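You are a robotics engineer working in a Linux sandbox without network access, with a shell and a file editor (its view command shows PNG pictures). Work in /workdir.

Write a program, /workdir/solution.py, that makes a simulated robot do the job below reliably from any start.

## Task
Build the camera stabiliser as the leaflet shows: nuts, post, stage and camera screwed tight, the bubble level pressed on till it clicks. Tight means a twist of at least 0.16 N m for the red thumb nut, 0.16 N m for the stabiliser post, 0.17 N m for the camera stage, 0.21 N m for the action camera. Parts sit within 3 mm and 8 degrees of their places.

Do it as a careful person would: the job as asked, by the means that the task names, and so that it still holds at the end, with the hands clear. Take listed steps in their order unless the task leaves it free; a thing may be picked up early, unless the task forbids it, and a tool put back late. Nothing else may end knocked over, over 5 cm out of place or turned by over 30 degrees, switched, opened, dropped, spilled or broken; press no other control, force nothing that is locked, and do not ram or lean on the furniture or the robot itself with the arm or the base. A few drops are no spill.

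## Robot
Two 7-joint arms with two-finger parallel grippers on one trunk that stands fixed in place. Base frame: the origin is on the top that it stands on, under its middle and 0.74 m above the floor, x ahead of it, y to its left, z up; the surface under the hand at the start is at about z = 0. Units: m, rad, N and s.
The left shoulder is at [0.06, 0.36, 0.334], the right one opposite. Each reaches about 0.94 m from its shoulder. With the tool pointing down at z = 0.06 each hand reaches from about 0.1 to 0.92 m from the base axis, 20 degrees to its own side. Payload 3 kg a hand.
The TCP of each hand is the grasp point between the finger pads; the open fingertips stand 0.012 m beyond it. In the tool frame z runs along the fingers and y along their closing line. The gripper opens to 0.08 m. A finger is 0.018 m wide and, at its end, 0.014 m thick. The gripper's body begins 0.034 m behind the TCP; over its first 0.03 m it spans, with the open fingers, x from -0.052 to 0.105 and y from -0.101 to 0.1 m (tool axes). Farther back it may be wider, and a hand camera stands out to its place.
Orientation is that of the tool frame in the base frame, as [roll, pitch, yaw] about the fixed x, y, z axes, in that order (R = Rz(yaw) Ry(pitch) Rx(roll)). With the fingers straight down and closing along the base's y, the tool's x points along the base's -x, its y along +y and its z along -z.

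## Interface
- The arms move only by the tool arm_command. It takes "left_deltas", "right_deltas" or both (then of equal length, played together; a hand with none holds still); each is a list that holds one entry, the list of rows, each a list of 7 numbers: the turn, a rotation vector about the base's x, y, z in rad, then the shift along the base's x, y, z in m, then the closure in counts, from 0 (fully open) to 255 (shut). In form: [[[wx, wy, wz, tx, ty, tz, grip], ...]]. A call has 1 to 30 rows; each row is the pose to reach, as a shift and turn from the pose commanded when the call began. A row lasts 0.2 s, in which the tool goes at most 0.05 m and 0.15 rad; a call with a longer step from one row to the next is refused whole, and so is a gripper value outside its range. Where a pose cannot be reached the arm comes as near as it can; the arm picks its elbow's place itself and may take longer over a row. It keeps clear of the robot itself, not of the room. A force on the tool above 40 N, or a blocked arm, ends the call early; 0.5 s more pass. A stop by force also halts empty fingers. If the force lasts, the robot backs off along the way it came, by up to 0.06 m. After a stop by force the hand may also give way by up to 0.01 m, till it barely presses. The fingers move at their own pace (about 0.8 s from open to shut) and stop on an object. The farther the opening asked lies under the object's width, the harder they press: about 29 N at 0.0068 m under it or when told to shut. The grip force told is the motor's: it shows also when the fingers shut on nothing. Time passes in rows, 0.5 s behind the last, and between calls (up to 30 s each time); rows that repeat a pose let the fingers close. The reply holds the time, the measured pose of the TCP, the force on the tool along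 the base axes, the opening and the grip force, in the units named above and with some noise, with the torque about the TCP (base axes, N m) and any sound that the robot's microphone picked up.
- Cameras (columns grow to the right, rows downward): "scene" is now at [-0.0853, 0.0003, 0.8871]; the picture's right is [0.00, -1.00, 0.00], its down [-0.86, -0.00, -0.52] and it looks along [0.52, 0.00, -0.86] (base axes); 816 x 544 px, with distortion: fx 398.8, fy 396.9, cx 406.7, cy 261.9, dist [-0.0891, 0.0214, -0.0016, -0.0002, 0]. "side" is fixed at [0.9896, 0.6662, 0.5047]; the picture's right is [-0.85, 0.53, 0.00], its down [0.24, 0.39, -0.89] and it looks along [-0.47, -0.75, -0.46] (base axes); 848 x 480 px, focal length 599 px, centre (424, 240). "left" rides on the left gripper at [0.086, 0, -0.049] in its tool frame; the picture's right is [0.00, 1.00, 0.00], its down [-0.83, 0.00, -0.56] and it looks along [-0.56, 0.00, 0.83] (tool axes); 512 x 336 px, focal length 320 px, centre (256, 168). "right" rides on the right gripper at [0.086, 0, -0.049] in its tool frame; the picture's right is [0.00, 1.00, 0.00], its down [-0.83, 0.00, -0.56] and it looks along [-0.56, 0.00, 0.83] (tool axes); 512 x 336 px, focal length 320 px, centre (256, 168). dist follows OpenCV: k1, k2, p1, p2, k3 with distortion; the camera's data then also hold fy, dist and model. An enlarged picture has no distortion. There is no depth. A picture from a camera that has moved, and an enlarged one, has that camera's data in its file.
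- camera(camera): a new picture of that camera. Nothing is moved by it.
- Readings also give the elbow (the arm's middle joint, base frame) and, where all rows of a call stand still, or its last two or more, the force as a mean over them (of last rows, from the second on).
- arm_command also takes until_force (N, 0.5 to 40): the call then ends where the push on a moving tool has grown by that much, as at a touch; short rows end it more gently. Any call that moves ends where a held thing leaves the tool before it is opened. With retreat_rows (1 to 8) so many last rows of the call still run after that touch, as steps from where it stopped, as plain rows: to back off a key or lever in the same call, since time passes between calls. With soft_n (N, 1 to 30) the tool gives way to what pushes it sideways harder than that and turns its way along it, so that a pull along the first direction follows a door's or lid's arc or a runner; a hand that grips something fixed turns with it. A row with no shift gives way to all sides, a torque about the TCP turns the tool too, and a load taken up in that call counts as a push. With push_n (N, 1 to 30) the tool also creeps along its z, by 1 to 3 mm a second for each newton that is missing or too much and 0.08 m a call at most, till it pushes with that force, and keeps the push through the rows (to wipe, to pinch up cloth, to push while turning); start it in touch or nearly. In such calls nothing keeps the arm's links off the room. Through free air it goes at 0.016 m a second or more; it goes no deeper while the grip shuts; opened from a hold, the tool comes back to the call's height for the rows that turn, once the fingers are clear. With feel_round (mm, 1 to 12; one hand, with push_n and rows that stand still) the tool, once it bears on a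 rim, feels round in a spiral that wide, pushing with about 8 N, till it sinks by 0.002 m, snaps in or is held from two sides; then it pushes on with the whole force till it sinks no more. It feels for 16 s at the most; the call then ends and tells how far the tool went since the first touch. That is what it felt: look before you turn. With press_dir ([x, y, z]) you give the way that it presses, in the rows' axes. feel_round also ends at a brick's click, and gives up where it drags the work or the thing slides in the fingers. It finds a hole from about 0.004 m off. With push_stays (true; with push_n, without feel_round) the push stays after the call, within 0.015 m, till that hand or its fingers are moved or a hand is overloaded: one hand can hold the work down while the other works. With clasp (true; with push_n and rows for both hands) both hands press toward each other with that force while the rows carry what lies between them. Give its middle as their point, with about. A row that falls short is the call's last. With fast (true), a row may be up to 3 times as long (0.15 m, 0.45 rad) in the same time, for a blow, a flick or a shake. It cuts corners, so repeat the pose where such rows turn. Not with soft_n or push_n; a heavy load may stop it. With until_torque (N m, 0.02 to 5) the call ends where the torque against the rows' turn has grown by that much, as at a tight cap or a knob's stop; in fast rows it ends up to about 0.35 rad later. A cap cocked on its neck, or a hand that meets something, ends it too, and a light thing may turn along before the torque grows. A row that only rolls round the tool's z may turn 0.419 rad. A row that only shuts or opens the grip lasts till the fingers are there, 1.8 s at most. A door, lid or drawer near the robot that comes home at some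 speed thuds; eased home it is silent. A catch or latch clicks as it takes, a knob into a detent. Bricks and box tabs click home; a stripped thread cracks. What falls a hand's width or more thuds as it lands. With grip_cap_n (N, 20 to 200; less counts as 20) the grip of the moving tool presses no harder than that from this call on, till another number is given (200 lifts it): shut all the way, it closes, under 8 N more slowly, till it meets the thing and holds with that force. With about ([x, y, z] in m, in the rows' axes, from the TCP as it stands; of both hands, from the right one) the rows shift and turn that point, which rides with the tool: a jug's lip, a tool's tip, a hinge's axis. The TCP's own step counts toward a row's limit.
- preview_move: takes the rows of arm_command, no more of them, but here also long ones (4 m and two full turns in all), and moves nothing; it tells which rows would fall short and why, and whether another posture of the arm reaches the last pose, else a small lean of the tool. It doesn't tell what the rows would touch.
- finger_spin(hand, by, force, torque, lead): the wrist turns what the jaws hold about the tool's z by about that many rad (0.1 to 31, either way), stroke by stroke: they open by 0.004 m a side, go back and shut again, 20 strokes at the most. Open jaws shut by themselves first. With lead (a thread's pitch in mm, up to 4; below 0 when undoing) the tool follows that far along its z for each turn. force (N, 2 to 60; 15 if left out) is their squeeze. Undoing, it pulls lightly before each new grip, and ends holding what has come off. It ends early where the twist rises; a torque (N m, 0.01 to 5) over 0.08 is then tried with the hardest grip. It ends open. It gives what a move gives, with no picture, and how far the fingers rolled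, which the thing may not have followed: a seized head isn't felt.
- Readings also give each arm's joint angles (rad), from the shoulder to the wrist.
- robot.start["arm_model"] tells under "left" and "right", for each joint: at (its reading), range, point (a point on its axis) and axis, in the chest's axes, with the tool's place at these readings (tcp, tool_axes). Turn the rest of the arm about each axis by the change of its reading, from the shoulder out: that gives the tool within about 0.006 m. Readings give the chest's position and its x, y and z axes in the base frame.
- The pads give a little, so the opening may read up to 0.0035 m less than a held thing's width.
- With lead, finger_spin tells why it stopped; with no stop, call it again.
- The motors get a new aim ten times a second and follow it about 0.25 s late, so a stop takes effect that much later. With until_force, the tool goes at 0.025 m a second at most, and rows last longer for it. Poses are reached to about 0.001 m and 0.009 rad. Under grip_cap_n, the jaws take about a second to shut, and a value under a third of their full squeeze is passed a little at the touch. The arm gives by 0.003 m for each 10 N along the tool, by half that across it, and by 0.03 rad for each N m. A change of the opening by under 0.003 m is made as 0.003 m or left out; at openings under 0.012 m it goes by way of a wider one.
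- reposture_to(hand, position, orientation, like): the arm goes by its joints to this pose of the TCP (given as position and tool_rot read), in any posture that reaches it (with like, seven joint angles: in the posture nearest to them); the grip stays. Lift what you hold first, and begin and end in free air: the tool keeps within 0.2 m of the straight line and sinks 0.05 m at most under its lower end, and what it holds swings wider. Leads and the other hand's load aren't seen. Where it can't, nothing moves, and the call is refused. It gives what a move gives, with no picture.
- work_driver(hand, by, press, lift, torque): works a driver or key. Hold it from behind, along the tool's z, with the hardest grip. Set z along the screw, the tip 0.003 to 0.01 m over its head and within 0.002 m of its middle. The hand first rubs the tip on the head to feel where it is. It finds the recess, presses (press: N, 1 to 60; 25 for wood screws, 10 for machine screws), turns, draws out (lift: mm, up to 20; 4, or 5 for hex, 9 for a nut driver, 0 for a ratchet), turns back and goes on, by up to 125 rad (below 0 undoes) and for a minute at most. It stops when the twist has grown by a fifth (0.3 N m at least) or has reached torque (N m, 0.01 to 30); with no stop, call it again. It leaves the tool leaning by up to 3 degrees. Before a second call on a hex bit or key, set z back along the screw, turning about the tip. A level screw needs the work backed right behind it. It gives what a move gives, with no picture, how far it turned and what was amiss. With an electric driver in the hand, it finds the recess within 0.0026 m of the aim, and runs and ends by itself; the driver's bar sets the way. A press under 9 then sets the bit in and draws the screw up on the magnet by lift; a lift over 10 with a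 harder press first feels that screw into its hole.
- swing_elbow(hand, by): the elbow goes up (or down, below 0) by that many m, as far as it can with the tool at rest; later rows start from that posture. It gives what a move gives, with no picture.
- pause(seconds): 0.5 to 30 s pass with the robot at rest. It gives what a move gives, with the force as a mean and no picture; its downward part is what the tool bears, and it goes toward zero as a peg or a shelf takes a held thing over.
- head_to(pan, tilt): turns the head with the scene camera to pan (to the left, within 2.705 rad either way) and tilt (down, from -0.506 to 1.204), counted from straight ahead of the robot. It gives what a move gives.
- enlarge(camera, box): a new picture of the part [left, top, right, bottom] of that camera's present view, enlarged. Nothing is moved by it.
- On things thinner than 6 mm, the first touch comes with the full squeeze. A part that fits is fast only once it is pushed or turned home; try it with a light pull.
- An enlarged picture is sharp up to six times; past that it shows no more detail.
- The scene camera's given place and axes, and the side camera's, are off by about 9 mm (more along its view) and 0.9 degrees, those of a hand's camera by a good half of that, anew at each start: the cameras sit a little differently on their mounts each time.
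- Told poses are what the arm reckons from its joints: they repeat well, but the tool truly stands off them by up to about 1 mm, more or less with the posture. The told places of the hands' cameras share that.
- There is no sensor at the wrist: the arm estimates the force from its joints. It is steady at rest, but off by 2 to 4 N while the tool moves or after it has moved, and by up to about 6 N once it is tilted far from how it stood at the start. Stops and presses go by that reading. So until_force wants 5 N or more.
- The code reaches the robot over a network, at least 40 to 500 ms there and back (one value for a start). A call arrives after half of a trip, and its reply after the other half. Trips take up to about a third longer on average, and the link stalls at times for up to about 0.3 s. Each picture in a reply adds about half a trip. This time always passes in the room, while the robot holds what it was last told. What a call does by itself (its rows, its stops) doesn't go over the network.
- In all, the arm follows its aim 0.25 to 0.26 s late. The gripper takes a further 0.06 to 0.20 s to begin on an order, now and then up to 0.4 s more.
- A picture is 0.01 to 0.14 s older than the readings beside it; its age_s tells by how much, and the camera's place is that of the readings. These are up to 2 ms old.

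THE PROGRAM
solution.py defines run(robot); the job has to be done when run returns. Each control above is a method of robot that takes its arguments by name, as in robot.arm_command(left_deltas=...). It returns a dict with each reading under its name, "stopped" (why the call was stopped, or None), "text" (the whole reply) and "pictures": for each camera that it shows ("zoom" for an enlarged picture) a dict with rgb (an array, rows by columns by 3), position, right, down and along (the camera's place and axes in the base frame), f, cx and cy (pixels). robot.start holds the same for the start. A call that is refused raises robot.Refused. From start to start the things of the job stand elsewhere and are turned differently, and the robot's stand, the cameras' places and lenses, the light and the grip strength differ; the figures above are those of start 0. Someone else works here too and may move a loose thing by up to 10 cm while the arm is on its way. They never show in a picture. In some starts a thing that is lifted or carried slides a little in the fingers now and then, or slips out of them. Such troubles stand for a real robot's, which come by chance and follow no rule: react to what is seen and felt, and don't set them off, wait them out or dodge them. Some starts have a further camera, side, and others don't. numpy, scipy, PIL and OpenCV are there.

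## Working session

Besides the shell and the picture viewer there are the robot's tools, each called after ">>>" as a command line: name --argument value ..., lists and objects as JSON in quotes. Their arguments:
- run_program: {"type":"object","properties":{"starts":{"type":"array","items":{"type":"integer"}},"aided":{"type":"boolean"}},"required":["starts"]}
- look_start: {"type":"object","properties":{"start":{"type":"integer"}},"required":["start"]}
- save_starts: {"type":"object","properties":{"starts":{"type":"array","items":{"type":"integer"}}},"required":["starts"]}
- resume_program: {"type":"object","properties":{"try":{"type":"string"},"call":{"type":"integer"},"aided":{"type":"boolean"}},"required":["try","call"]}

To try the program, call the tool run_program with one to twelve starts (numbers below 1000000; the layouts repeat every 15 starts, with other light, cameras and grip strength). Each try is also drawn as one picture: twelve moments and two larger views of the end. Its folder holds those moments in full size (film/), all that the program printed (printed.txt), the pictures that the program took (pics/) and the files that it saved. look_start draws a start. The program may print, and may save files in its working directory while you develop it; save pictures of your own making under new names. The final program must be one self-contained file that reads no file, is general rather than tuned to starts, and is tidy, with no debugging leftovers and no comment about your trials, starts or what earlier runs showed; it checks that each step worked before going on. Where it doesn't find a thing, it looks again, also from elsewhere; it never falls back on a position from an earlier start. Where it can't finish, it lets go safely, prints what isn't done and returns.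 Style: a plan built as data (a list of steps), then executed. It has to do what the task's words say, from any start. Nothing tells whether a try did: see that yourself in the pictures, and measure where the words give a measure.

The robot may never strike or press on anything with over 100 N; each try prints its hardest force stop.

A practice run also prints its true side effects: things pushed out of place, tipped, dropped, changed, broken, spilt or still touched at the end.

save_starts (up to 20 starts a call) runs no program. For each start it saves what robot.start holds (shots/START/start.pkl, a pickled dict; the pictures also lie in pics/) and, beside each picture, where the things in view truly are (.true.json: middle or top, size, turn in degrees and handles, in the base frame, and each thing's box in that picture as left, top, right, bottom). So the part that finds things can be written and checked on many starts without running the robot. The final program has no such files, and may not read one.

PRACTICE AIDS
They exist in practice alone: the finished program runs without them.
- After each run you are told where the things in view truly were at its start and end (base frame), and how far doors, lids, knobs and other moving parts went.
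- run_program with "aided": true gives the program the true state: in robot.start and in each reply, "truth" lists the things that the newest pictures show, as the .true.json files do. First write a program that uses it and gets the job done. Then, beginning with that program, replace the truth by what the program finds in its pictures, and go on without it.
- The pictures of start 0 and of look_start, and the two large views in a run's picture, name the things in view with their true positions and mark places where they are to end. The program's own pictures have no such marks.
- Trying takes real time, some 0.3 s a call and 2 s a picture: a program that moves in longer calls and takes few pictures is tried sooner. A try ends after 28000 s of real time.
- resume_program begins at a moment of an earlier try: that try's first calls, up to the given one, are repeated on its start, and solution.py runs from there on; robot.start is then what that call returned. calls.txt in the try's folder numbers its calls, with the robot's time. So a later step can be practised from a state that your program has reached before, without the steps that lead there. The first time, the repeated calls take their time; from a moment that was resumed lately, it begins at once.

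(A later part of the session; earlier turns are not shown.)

```bash
cd /workdir; wc -l src/*; cat src/a_geometry.py src/b_parts.py
```

```text
  218 src/a_geometry.py
  165 src/b_parts.py
  402 src/c_vision.py
  295 src/d_arm.py
   98 src/e_grasps.py
  809 src/f_job.py
 1987 total
"""Builds the camera stabiliser from the loose parts on the bench.

The head camera finds the parts, the hand cameras measure them against edge models, and every
move is first played through on a model of the arm and the bench. PLAN lists the steps.
Lengths are in metres, except in the drawings of the parts, which are in millimetres.
"""
from collections import Counter
from contextlib import contextmanager, suppress
from copy import copy
from dataclasses import dataclass
from functools import cached_property, lru_cache
from itertools import islice, product, takewhile

import cv2
import numpy as np
from scipy.spatial.transform import Rotation

MM = 0.001
DEG = np.pi / 180
X, Y, Z = np.eye(3)


class Failed(Exception):
    """A step did not work."""


class OutOfReach(Failed):
    """An arm has no free way to where it should go."""


# ---------------------------------------------------------------------------- geometry

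def norm(v):
    return np.sqrt((v * v).sum(-1))


def unit(v):
    return v / np.maximum(norm(v), 1e-12)[..., None]


def turn(vector):
    return cv2.Rodrigues(np.asarray(vector, float))[0]


def turn_vector(R):
    return Rotation.from_matrix(R).as_rotvec()


def angle_between(a, b):
    return np.arccos(np.clip(a @ b, -1, 1))


def wrapped(angle, period=2 * np.pi):
    return (angle + period / 2) % period - period / 2


def swing(a, b):
    """The shortest turn that takes direction a to direction b, as a vector."""
    axis = np.cross(a, b)
    return angle_between(a, b) * (unit(axis) if norm(axis) > 1e-9 else X)


class Pose:
    def __init__(self, p=(0, 0, 0), R=np.eye(3)):
        self.p, self.R = np.array(p, float), np.array(R, float)

    def __call__(self, points):
        return np.asarray(points) @ self.R.T + self.p

    def __matmul__(self, other):
        return Pose(self(other.p), self.R @ other.R)

    def local(self, points):
        return (points - self.p) @ self.R

    def inverse(self):
        return Pose(-self.p @ self.R, self.R.T)

    def shifted(self, by):
        return Pose(self.p + by, self.R)

    def turned(self, vector, about=None):
        about = self.p if about is None else about
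        R = turn(vector)
        return Pose(about + R @ (self.p - about), R @ self.R)

    @property
    def axis(self):
        return self.R[:, 2]

    @property
    def yaw(self):
        return np.arctan2(self.R[1, 0], self.R[0, 0])

    @property
    def tilt(self):
        return angle_between(self.axis, Z)


def upright(p, yaw=0.0):
    return Pose(p, turn(Z * yaw))


class Solid:
    """A prism along z with rounded corners, and perhaps a bore and chamfers."""

    def __init__(self, colour, half, z, corner=0.3, bore=0, chamfer=0, at=(0, 0, 0), R=np.eye(3),
                 rims=(True, True), keep_off=0):
        self.colour, self.rims, self.keep_off = colour, rims, keep_off * MM
        self.half = np.array([*half, (z[1] - z[0]) / 2]) * MM
        self.corner, self.bore, self.chamfer = corner * MM, bore * MM, chamfer * MM
        self.pose = Pose(np.array(at) * MM, R) @ Pose(Z * (z[0] + z[1]) / 2 * MM)
        self.radius = np.hypot(norm(self.half[:2] - self.corner) + self.corner, self.half[2])

    def distance(self, points):
        Q = np.abs(self.pose.local(points))
        u, v = Q[..., 0] - self.half[0] + self.corner, Q[..., 1] - self.half[1] + self.corner
        side = np.hypot(np.maximum(u, 0), np.maximum(v, 0)) + np.minimum(np.maximum(u, v), 0) - self.corner
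        if self.bore:
            side = np.maximum(side, self.bore - np.hypot(Q[..., 0], Q[..., 1]))
        end = Q[..., 2] - self.half[2]
        plain = np.hypot(np.maximum(side, 0), np.maximum(end, 0)) + np.minimum(np.maximum(side, end), 0)
        return np.maximum(plain, (side + end + self.chamfer) * 0.707)

    def blocks(self, points, eye):
        """Which points this solid hides from the eye."""
        start = self.pose.local(points)
        ray = self.pose.local(eye) - start + 1e-12
        a, b = (-self.half - start) / ray, (self.half - start) / ray
        near, far = np.maximum(np.minimum(a, b).max(1), 0), np.minimum(np.maximum(a, b).min(1), 1)
        hit = far > near
        if hit.any():
            t = near[hit, None] + (far - near)[hit, None] * np.linspace(0.02, 0.98, 12)
            samples = points[hit, None] + t[..., None] * (eye - points[hit])[:, None]
            hit[hit] = (self.distance(samples) < -0.1 * MM).any(1)
        return hit

    def ring(self, core, radius, z, step):
        """Points and tangents round a rectangle grown by a radius."""
        angles = np.concatenate([(k + np.linspace(0, 1, 16)) * np.pi / 2 for k in range(5)])
        signs = np.repeat([(1, 1), (-1, 1), (-1, -1), (1, -1), (1, 1)], 16, axis=0)
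        line = (signs * core + radius * np.c_[np.cos(angles), np.sin(angles)])[:65]
        along = np.r_[0, np.cumsum(norm(np.diff(line, axis=0)))]
        count = max(8, int(along[-1] / step))
        t = (np.arange(count) + 0.5) / count * along[-1]
        here, ahead = (np.c_[np.interp(s, along, line[:, 0]), np.interp(s, along, line[:, 1]), z + 0 * t]
                       for s in (t - 1e-5, t + 1e-5))
        return here, unit(ahead - here)

    def creases(self, step):
        core, c = self.half[:2] - self.corner, self.chamfer
        for sign, shown in zip((-1, 1), self.rims):
            for inset, drop in {(c, 0), (0, c)} if shown else ():
                z = sign * (self.half[2] - drop)
                yield self.ring(core, self.corner - inset, z, step)
                if self.bore:
                    yield self.ring(np.zeros(2), self.bore + inset, z, step)

    def grazed(self, eye, axis, length, step):
        """The lines along one axis where sight from the eye grazes the rounded corners."""
        i, j = (axis + 1) % 3, (axis + 2) % 3
        count = max(2, int(2 * length / step))
        core = self.half - self.corner
        for a, b in product((1, -1), repeat=2):
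            centre = np.array([a * core[i], b * core[j]])
            away = eye[[i, j]] - centre
            for sign in (1, -1):
                angle = np.arctan2(away[1], away[0]) + sign * np.arccos(min(1, self.corner / norm(away)))
                out = np.array([np.cos(angle), np.sin(angle)])
                if min(out * (a, b)) >= 0:
                    points = np.zeros((count, 3))
                    points[:, axis] = ((np.arange(count) + 0.5) / count * 2 - 1) * length
                    points[:, [i, j]] = centre + self.corner * out
                    yield points, np.tile(np.eye(3)[axis], (count, 1))

    def silhouettes(self, eye, step):
        return self.grazed(eye, 2, self.half[2] - self.chamfer, step)

    @lru_cache(maxsize=None)
    def fixed_lines(self, step):
        return list(self.creases(step))

    def lines(self, eye, step):
        """Points and tangents of all edges that may show from the eye."""
        found = [*self.fixed_lines(step), *self.silhouettes(self.pose.local(eye), step)]
        return [(self.pose(points), tangents @ self.pose.R.T) for points, tangents in found]

    @lru_cache(maxsize=None)
    def skin(self, step):
        """Points spread over the surface, and their normals."""
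        axes = [np.linspace(-h, h, int(2 * h / step) + 3) for h in self.half]
        points = np.array(list(product(*axes)))
        points = self.pose(points[(np.abs(points) > self.half - 1e-9).any(1)] * 1.01)
        for _ in range(3):
            depth = self.distance(points)
            normals = unit(np.column_stack([self.distance(points + 1e-6 * e) - depth for e in np.eye(3)]))
            points = points - depth[:, None] * normals
        return points, normals


class Pillow(Solid):
    """A box that is rounded on all its edges."""

    def distance(self, points):
        Q = np.abs(self.pose.local(points)) - self.half + self.corner
        return norm(np.maximum(Q, 0)) + np.minimum(Q.max(-1), 0) - self.corner

    def creases(self, step):
        return ()

    def silhouettes(self, eye, step):
        return [line for k in range(3) for line in self.grazed(eye, k, self.half[k] - self.corner, step)]


def tube(colour, radius, z, **details):
    return Solid(colour, (radius, radius), z, corner=radius, **details)


# ---------------------------------------------------------------------------- the things

@dataclass(eq=False)
class Grip:
    """Where a part can be pinched, in its own frame. Round parts need no closing axis."""
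    at: tuple
    width: float
    axis: np.ndarray = None
    tilt: tuple = (0, 1)      # tilts of the tool against the part's axis at which it can be mounted
    floor: float = 1.2        # how far over the part's base the fingertips stay


@dataclass(eq=False)
class Kind:
    """A sort of thing. It is spotted by the colour of its first solid."""
    name: str
    solids: list
    rests: tuple = (Z,)       # its directions that can point up where it lies
    grips: tuple = ()
    count: int = 1
    round: bool = True
    reversible: bool = False
    ready: tuple = (Z,)       # those rests from which it can be taken and mounted
    steady: float = 30        # degrees from which it falls back onto its base
    droop: float = 0          # degrees by which its weight tips it on its pin

    def __post_init__(self):
        self.hull = np.vstack([s.skin(max(s.radius / 4, 3 * MM))[0] for s in self.solids])
        self.centre = (self.hull.min(0) + self.hull.max(0)) / 2
        self.radius = norm(self.hull - self.centre).max()
        self.height = self.hull[:, 2].max()


def washer(name, colour, radius, height, bore, chamfer, count, rests=(Z,)):
    return Kind(name, [tube(colour, radius, (0, height), bore=bore, chamfer=chamfer)], rests,
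                [Grip((0, 0, height / 2), 2 * radius)], count, reversible=True, ready=(Z, -Z))


TOP, BOTTOM, NEITHER = (False, True), (True, False), (False, False)
FACING_FRONT = turn(X * 90 * DEG)

LARGE = washer("large counterweight", "steel", 23, 10, 4.6, 1, 4, (Z, X))
SMALL = washer("small counterweight", "brass", 18, 9, 4.6, 1, 2, (Z, X))
RING = washer("bearing ring", "brass", 15, 8, 7.5, 0.5, 1, (Z, X))
COLLAR = washer("top collar", "steel", 13, 11, 7.5, 0.5, 1, (Z, X))
NUT = Kind("red thumb nut", [
    tube("red", 14, (4, 14), bore=4.25, chamfer=0.6),
    tube("red", 9, (0, 4.6), bore=4.25, chamfer=0.5, rims=BOTTOM),
], (Z, X, -Z), [Grip((0, 0, 9), 28, floor=3.5)], count=2)
LEVEL = Kind("bubble level", [
    tube("dark", 11, (0, 14), chamfer=1),
    tube("green", 9, (13, 14.3), rims=TOP),
], (Z, X, -Z), [Grip((0, 0, 7), 22, floor=3)])
STAGE = Kind("camera stage", [
    tube("dark", 24, (12, 22), chamfer=1),
    tube("dark", 13.75, (0, 12.5), rims=BOTTOM),
    tube("steel", 20, (21, 22.3), rims=TOP),
    tube("steel", 3.1, (22, 28), chamfer=0.8),
], (Z, X, unit(X - 0.85 * Z), unit(X + 0.85 * Z), unit(0.3 * X - Z)), [Grip((0, 0, 17), 48)], steady=25)
POST = Kind("stabiliser post", [
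    tube("dark", 10.25, (13.5, 109.5), rims=NEITHER),
    tube("steel", 11, (0, 14)),
    tube("steel", 11, (109, 116), chamfer=0.5),
    tube("steel", 7, (115, 155.5), chamfer=1.75, rims=TOP),
    tube("steel", 3.9, (154, 165), chamfer=1, rims=TOP),
], (Z, X), [Grip((0, 0, 146), 14), Grip((0, 0, 85), 20.5, tilt=None)], steady=3)
CAMERA = Kind("action camera", [
    Pillow("orange", (30, 17), (0, 44), corner=5.25),
    tube("steel", 3.9, (43, 50.5), chamfer=0.6, rims=TOP),
    Solid("dark", (24, 15), (0, 1.4), at=(0, 17.4, 22), R=FACING_FRONT, rims=BOTTOM),
    tube("dark", 11, (-1, 7), chamfer=1, at=(10, -17, 22), R=FACING_FRONT, rims=TOP),
    tube("dark", 3.3, (-0.2, 1), rims=BOTTOM),
    tube("red", 4, (43, 45), at=(-20, 0, 0), rims=TOP, keep_off=4),
], (Z, *(unit(Y + slope * X) for slope in (0.25, 0.5, 0.8)), -Y, X, -X, -Z),
    [Grip((0, 0, 30), 60, X), Grip((-14, 0, 24), 34.5, Y, None), Grip((16, 0, 22), 44, Z, None)],
    round=False, steady=11)
HANDLE = Kind("gimbal handle", [
    tube("blue", 16, (0, 20), bore=7.5, chamfer=0.6),
    Solid("steel", (4, 20.5), (8, 16), at=(0, -35.5, 0)),
    tube("steel", 4.25, (-3, 16.5), at=(0, -56, 0), rims=TOP),
    tube("dark", 12.25, (-60, -2), chamfer=3.25, at=(0, -56, 0)),
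], (Z, X, -X, unit(Y - Z)), [Grip((0, 0, 13), 32), Grip((0, -56, -25), 24.5, Y, (55, 96)),
                             Grip((0, -33, 12), 9.5, Z, None)], round=False, ready=(X, -X), steady=15, droop=3.5)
STUD_SPACING = 72
FOOT = Kind("stabiliser foot", [
    Solid("dark", (100, 29), (3, 11.7), corner=12.5),
    Solid("dark", (85, 20), (0, 4), corner=6, rims=NEITHER),
    tube("steel", 3.9, (11, 23.5), chamfer=1.2, rims=TOP),
    *[solid for x in (-STUD_SPACING, STUD_SPACING) for solid in (
        tube("dark", 3.7, (11, 36), at=(x, 0, 0), rims=NEITHER),
        tube("steel", 3.9, (35, 53.8), chamfer=1.2, at=(x, 0, 0), rims=TOP))],
], round=False)
PEG = Kind("wooden peg", [tube("wood", 14, (0, 62)), tube("wood", 7, (61, 78), chamfer=1, rims=TOP)])
PIN = Kind("pin that the post stood on", [tube("steel", 4, (0, 12))])
MAT = Kind("mat", [
    Solid("mat", (345, 155), (10, 12), rims=TOP),
    Solid("wood", (350, 160), (0, 11)),
], round=False)
LEAFLET = Kind("leaflet", [
    Solid("paper", (210, 152), (-3, 0), at=(0, 76, 133), R=turn(X * 60 * DEG), rims=TOP),
], round=False)
FINGER = Kind("finger", [
    Solid("dark", (9.7, 8), (-8, 12.7), at=(0, 7.5, 0)),
    Solid("dark", (11, 13), (-34, -8), at=(0, 12.5, 0)),
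], round=False)
PARTS = (POST, CAMERA, HANDLE, STAGE, LARGE, SMALL, NUT, RING, COLLAR, LEVEL)
MAT_HEIGHT = 12 * MM


class Thing:
    def __init__(self, kind, pose, score=0.0):
        self.kind, self.pose, self.score = kind, pose, score

    @property
    def centre(self):
        return self.pose(self.kind.centre)

    @property
    def hull(self):
        return self.pose(self.kind.hull)

    @property
    def top(self):
        return self.pose.p[2] + (self.kind.hull @ self.pose.R[2]).max()

    def moved(self, motion):
        return Thing(self.kind, motion @ self.pose, self.score)

    def distance(self, points):
        points = self.pose.local(points)
        return np.min([s.distance(points) - s.keep_off for s in self.kind.solids], axis=0)

    def blocks(self, points, eye):
        middle = points.mean(0)
        sight, off = eye - middle, self.centre - middle
        miss = norm(off - sight * np.clip(off @ sight / (sight @ sight), 0, 1))
        if miss > self.kind.radius + norm(points - middle).max():
            return np.zeros(len(points), bool)
        points, eye = self.pose.local(points), self.pose.local(eye)
        return np.any([s.blocks(points, eye) for s in self.kind.solids], axis=0)

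    def outline(self, eye, step):
        """Points and tangents of the edges that the thing itself leaves in sight."""
        lines = [line for s in self.kind.solids for line in s.lines(self.pose.local(eye), step)]
        points, tangents = self.pose(np.vstack([p for p, _ in lines])), np.vstack([t for _, t in lines])
        seen = ~self.blocks(points, eye)
        return points[seen], tangents[seen] @ self.pose.R.T

    def face(self, eye):
        """Points on the surface that is turned to the eye, and the index of their colour."""
        points, colours = [], []
        for solid in self.kind.solids:
            skin, normals = solid.skin(max(self.kind.radius / 6, 3 * MM))
            facing = (normals * unit(self.pose.local(eye) - skin)).sum(1) > 0.3
            points.append(self.pose(skin[facing] - normals[facing] * 0.05 * MM))
            colours += [list(COLOURS).index(solid.colour)] * facing.sum()
        points = np.vstack(points)
        seen = ~self.blocks(points, eye)
        return points[seen], np.array(colours, int)[seen]


def hidden(points, eye, things):
    return np.any([np.zeros(len(points), bool)] + [t.blocks(points, eye) for t in things if len(points)], axis=0)
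```

```bash
cd /workdir; cat src/d_arm.py
```

```text
# ---------------------------------------------------------------------------- the robot

FULL_GAP, FINGERTIP, PALM = 0.08, 0.012, 0.034
DOWN = np.diag([-1.0, 1.0, -1.0])
ROW_SHIFT, ROW_TURN, ROW_ROLL, MOST_ROWS = 0.045, 0.14, 0.41, 30
REST_POSTURE = [-0.35, -0.52, -0.32, 2.48, -0.17, 1.15, 0.03]
SAFE_HEIGHT = 0.38


@lru_cache(maxsize=None)
def hand_spheres(gap_mm):
    """Spheres that fill the hand: rows of x, y, z and radius in the tool's frame."""
    rows = []
    for side, z in product((1, -1), (10, 4, -2, -8, -15, -22, -29)):
        thickness = 14 + 0.28 * (10 - z)
        rows += [(x, side * (gap_mm / 2 + y), z, 2) for x in (-7, 7) for y in (2, thickness - 2)]
        rows += [(0, side * (gap_mm + thickness) / 2, min(z, 5), 7)]
    rows += [(x, y, -47, 13) for x in (-9, 9) for y in np.linspace(-89, 89, 16)]
    rows += [(0, y, z, 30) for z in (-66, -84) for y in np.linspace(-73, 73, 9)]
    rows += [(-38, y, z, 16) for y in (-8, 8) for z in (-63, -74)] + [(-49, y, -48, 4) for y in (-16, 0, 16)]
    rows += [(94, 0, -62, 25), (74, 0, -75, 15), (55, 0, -86, 15), (36, 0, -93, 15)]
    rows += [(0, y, -132, 32) for y in (-60, 60)] + [(0, 0, z, 50) for z in range(-130, -290, -30)]
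    return np.array(rows) * MM


def placed(spheres, poses):
    return np.vstack([np.c_[pose(spheres[:, :3]), spheres[:, 3]] for pose in poses])


def hand_at(pose, gap):
    return placed(hand_spheres(round(gap / MM)), [pose])


def distance_between(spheres, points):
    return (norm(spheres[:, None, :3] - points) - spheres[:, 3:]).min()


def lean_and_roll(a, b):
    """The turn from a to b, split into a swing of the z axis and a roll about it."""
    lean = swing(a.axis, b.axis)
    return lean, turn_vector(b.R @ (turn(lean) @ a.R).T) @ b.axis


def line(a, b, shift=ROW_SHIFT, angle=ROW_TURN, winding=0):
    """Evenly spaced poses after a, up to b, with so many more whole rolls on the way."""
    lean, roll = lean_and_roll(a, b)
    roll += winding * 2 * np.pi
    count = int(max(norm(b.p - a.p) / shift, np.hypot(norm(lean), roll) / angle)) + 1
    return [Pose(a.p + (b.p - a.p) * s, turn(lean * s) @ turn(a.axis * roll * s) @ a.R)
            for s in np.arange(1, count + 1) / count]


def raised(pose, height):
    return pose.shifted(Z * max(0.0, height - pose.p[2]))


class Chain:
    """The kinematics of an arm."""

    def __init__(self, model, chest):
        self.zero, self.range = np.array(model["at"]), np.array(model["range"])
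        self.points, self.axes = chest(model["point"]), unit(np.array(model["axis"])) @ chest.R.T
        self.tool = chest @ Pose(model["tcp"], Rotation.from_matrix(np.transpose(model["tool_axes"])).as_matrix())

    def forward(self, q):
        """The tool's pose, and a point on each joint's axis with its direction."""
        link, points, axes = Pose(), [], []
        for point, axis, angle in zip(self.points, self.axes, q - self.zero):
            points.append(link(point))
            axes.append(link.R @ axis)
            R = turn(axis * angle)
            link = link @ Pose(point - R @ point, R)
        return link @ self.tool, np.array(points), np.array(axes)

    def follow(self, q, poses):
        """The last posture and the spheres that the arm sweeps; no posture if out of reach."""
        swept = []
        for pose in poses:
            before = q
            for _ in range(2):
                tool, points, axes = self.forward(q)
                J = np.vstack([np.cross(axes, tool.p - points).T, axes.T])
                miss = np.r_[pose.p - tool.p, cv2.Rodrigues(pose.R @ tool.R.T)[0].ravel()]
                q = q + J.T @ np.linalg.solve(J @ J.T + 1e-6 * np.eye(6), miss)
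            at_limit = (q < self.range[:, 0] + 0.08) & (q < before) | (q > self.range[:, 1] - 0.08) & (q > before)
            if at_limit.any() or q[3] < min(0.7, before[3]) or np.abs(q - before).max() > 0.4:
                return None, None
            forearm, outward = np.linspace(points[3], points[5], 6), axes[5] * np.sign(points[1, 1])
            swept += [np.linspace(points[1], points[3], 5), forearm + 0.07 * outward, forearm - 0.03 * outward,
                      points[6:]]
        return q, np.insert(np.vstack(swept), 3, 0.06, axis=1)


class Course:
    """A motion that is played through on the models. It is false once it has met an obstacle."""

    def __init__(self, arm, gap=None):
        self.arm, self.pose, self.q, self.load = arm, arm.pose, arm.q, arm.load
        self.gap, self.rows, self.in_reach = gap or arm.gap, [], True
        self.own_base, self.other_arm = arm.middle_line()[:6], arm.other.middle_line()

    def __bool__(self):
        return self.q is not None

    def but(self, **changes):
        course = copy(self)
        vars(course).update(changes)
        return course

    def is_clear(self, poses, margin, close_to=()):
        spheres = hand_spheres(round(self.gap / MM))
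        if self.load and not close_to:
            hull = self.load.hull[::len(self.load.kind.hull) // 80 + 1]
            spheres = np.vstack([spheres, np.insert(hull, 3, MM, axis=1)])
        return self.arm.bench.is_clear(placed(spheres, poses), margin, close_to)

    def straight(self, goal, margin=CLOSE, close_to=(), winding=0):
        if not (self and self.is_clear([goal], margin, close_to)
                and self.is_clear(line(self.pose, goal, 0.01, 0.08, winding), margin, close_to)):
            return self.but(q=None)
        rows = line(self.pose, goal, winding=winding)
        q, links = self.arm.chain.follow(self.q, rows)
        if q is None:
            return self.but(q=None, in_reach=False)
        hand = placed(hand_spheres(80)[::3], rows)
        if not (self.arm.bench.is_clear(links, margin) and distance_between(hand, self.own_base) > 0.11
                and distance_between(np.vstack([hand, links]), self.other_arm) > 0.135):
            return self.but(q=None)
        return self.but(pose=goal, q=q, rows=[*self.rows, *rows, goal])

    def travel(self, goal, margin=WIDE):
        """Up, across and down, as low as the things on the way allow."""
        if not self or not self.is_clear([goal], CLOSE):
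            return self.but(q=None)
        for winding in (0, -np.sign(lean_and_roll(self.pose, goal)[1])):
            lowest = min(self.pose.p[2], goal.p[2])
            for height in np.arange(lowest, max(lowest, SAFE_HEIGHT) + 0.05, 0.04):
                up, over = raised(self.pose, height), raised(goal, height)
                course = self.straight(up, HAIR) if height > self.pose.p[2] else self
                course = course.straight(over, margin, winding=winding)
                course = course.straight(goal) if height > goal.p[2] else course
                if course:
                    return course
                if not course.in_reach:
                    break
        return self.but(q=None)

    def roll_room(self, sense):
        """How far the wrist can still roll, anticlockwise (1) or clockwise (-1) seen from above."""
        rising = int(sense * self.arm.chain.forward(self.q)[2][6, 2] > 0)
        return max(0.0, abs(self.arm.chain.range[6, rising] - self.q[6]) - 0.15)


class Camera:
    def __init__(self, robot, name, bench):
        self.robot, self.name, self.bench = robot, name, bench
        picture = robot.start["pictures"][name]
        self.f, self.size = picture["f"], np.array(picture["rgb"].shape[1::-1])
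        self.centre = np.array([picture["cx"], picture["cy"]])
        self.mount, self.mat_colour = Pose(), MAT_COLOUR * 255

    def snap(self, told, points):
        """An enlarged view of some points, from the camera's told pose."""
        local = (told @ self.mount).local(points)
        pixels = np.clip(self.centre + self.f * local[:, :2] / np.maximum(local[:, 2:], 0.01), 0, self.size)
        half = self.size / 2 * np.clip((np.ptp(pixels, axis=0) / self.size).max(), 1 / 6, 1)
        middle = np.clip((pixels.min(0) + pixels.max(0)) / 2, half, self.size - half)
        box = np.r_[middle - half, middle + half].round().astype(int).tolist()
        return View(self.robot.enlarge(camera=self.name, box=box)["pictures"]["zoom"], self.mount, self.mat_colour)

    def balance(self, view):
        """Takes the mat's colour from a view that shows enough of it."""
        pixels = np.array(list(product(np.linspace(0.05, 0.95, 16), repeat=2))) * view.size
        points = view.on_plane(pixels, MAT_HEIGHT + MM)
        bare = (self.bench.outside(points) < -0.015) & view.in_sight(points, self.bench.things)
        if bare.mean() > 0.25:
            view.mat_colour = self.mat_colour = view.colour_at(points[bare])
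        return view


class Arm:
    def __init__(self, robot, side, bench):
        self.robot, self.side, self.bench, start = robot, side, bench, robot.start
        chest = Pose(start["chest position"], np.transpose(start["chest axes"]))
        self.chain = Chain(start["arm_model"][side], chest)
        self.shoulder, self.other, self.clicked = self.chain.points[1], None, False
        self.read(start)
        self.aim, self.closure = self.pose, 0.0  # what was last commanded
        self.load = None                         # the held part, in the tool's frame
        self.illusion = Pose()                   # how the camera's last small errors displace that part
        self.camera, self.calibrated = Camera(robot, side, bench), False
        self.lens = self.pose.inverse() @ camera_pose(start["pictures"][side])
        outward = np.sign(self.shoulder[1])
        self.berth = Pose(self.shoulder * (1, 1, 0) + (0.3, 0.26 * outward, 0.36), turn(Z * 0.6 * outward) @ DOWN)

    def read(self, reply):
        def own(name):
            return np.array(reply[f"{self.side}_{name}"])

        self.pose = Pose(own("position"), Rotation.from_euler("xyz", own("tool_rot")).as_matrix())
        self.q, self.gap = own("joint angles"), float(own("finger_gap"))
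        self.force, self.torque = own("wrist_force"), own("ft_torque")
        self.clicked |= "click" in reply["text"]

    def middle_line(self):
        """Points along the arm, from its base to its wrist."""
        corners = [self.shoulder * (1, 1, 0), *self.chain.forward(self.q)[1][1:6:2]]
        return np.vstack([np.linspace(a, b, 6) for a, b in zip(corners, corners[1:])])

    def follow(self, poses, **options):
        """Sends poses as rows. Returns why the arm was stopped, if it was."""
        for first in range(0, len(poses), MOST_ROWS):
            chunk = poses[first:first + MOST_ROWS]
            rows = [[*turn_vector(pose.R @ self.aim.R.T).tolist(), *(pose.p - self.aim.p).tolist(), self.closure]
                    for pose in chunk]
            reply = self.robot.arm_command(**{f"{self.side}_deltas": [rows]}, **options)
            self.read(reply)
            if reply["stopped"] and "until_force" in options and len(poses) > 1:
                way = unit(chunk[-1].p - self.aim.p)
                self.aim = self.aim.shifted(way * (way @ (self.pose.p - self.aim.p)))
            else:
                self.aim = self.pose if reply["stopped"] or "push_n" in options else chunk[-1]
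            if self.load and (self.gap < 0.004 or "left the tool" in str(reply["stopped"])):
                name, self.load = self.load.kind.name, None
                raise Failed(f"the {name} slipped out of the fingers")
            if reply["stopped"]:
                return reply["stopped"]
        return None

    def go(self, goal, shift=ROW_SHIFT, **options):
        return self.follow(line(self.aim, goal, shift), **options)

    def run(self, course):
        if not course:
            raise Failed("found no free way")
        if not self.load:
            self.closure = closure_for(course.gap)
        self.relax()
        if self.follow(course.rows) or norm(self.pose.p - course.pose.p) > 0.006:
            raise Failed("the arm was held up on its way")

    def relax(self):
        """In free air: takes the measured pose for the commanded one if the two have parted."""
        if norm(self.pose.p - self.aim.p) > 1.3 * MM or norm(turn_vector(self.pose.R @ self.aim.R.T)) > 0.6 * DEG:
            self.aim = self.pose

    def settle(self, goal, tip):
        """Comes down to a pose in free air, and again till a point of the tool is well placed."""
        self.go(goal, 0.01)
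        for _ in range(2):
            miss = (self.pose(tip) - goal(tip)) * (1, 1, 0)
            if norm(miss) > 0.5 * MM:
                self.aim = self.aim.shifted(0.7 * miss)
                self.follow([goal.shifted(Z * z * MM) for z in (6, 6, 3, 0)])

    def set_gap(self, gap):
        self.closure = closure_for(gap)
        self.follow([self.aim])

    def roll(self, angle, rate=ROW_ROLL, sink=0.0, about=None, **options):
        """Turns about the upright through a point, or through the tool, and sinks meanwhile."""
        about = self.aim.p if about is None else about
        if norm((about - self.aim.p)[:2]) > 0.1 * MM or angle_between(self.aim.axis, -Z) > DEG:
            rate = min(rate, ROW_TURN)
        count = int(abs(angle) / rate) + 1
        return self.follow([self.aim.turned(Z * angle * s, about).shifted(-Z * sink * s)
                            for s in np.arange(1, count + 1) / count], **options)

    def snap(self, points):
        view = self.camera.snap(self.pose @ self.lens, points)
        view.tool = view.told @ self.lens.inverse()
        view.in_the_way = [Thing(FINGER, view.tool @ upright(Y * side * self.gap / 2, np.arccos(side)))
                           for side in (1, -1)]
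        return self.camera.balance(view)

    def park(self):
        """Takes the hand out of the head camera's view and the other arm's way."""
        if norm(self.pose.p - self.berth.p) > 0.01:
            self.aim = self.pose
            inward = unit((self.shoulder - self.pose.p) * (1, 1, 0))
            beyond_reach = max(0.0, norm((self.shoulder - self.pose.p)[:2]) - 0.65)
            over = raised(self.pose, SAFE_HEIGHT - 0.1)
            self.follow(line(self.pose, over) + line(over, raised(over, SAFE_HEIGHT).shifted(inward * beyond_reach)))
            angles = Rotation.from_matrix(self.berth.R).as_euler("xyz")
            try:
                self.read(self.robot.reposture_to(hand=self.side, position=self.berth.p.tolist(),
                                                  orientation=angles.tolist(), like=REST_POSTURE))
            except self.robot.Refused:
                self.run(Course(self).travel(self.berth))
            self.aim = self.pose


def closure_for(gap):
    return float(np.clip(255 * (1 - gap / FULL_GAP), 0, 255))
```

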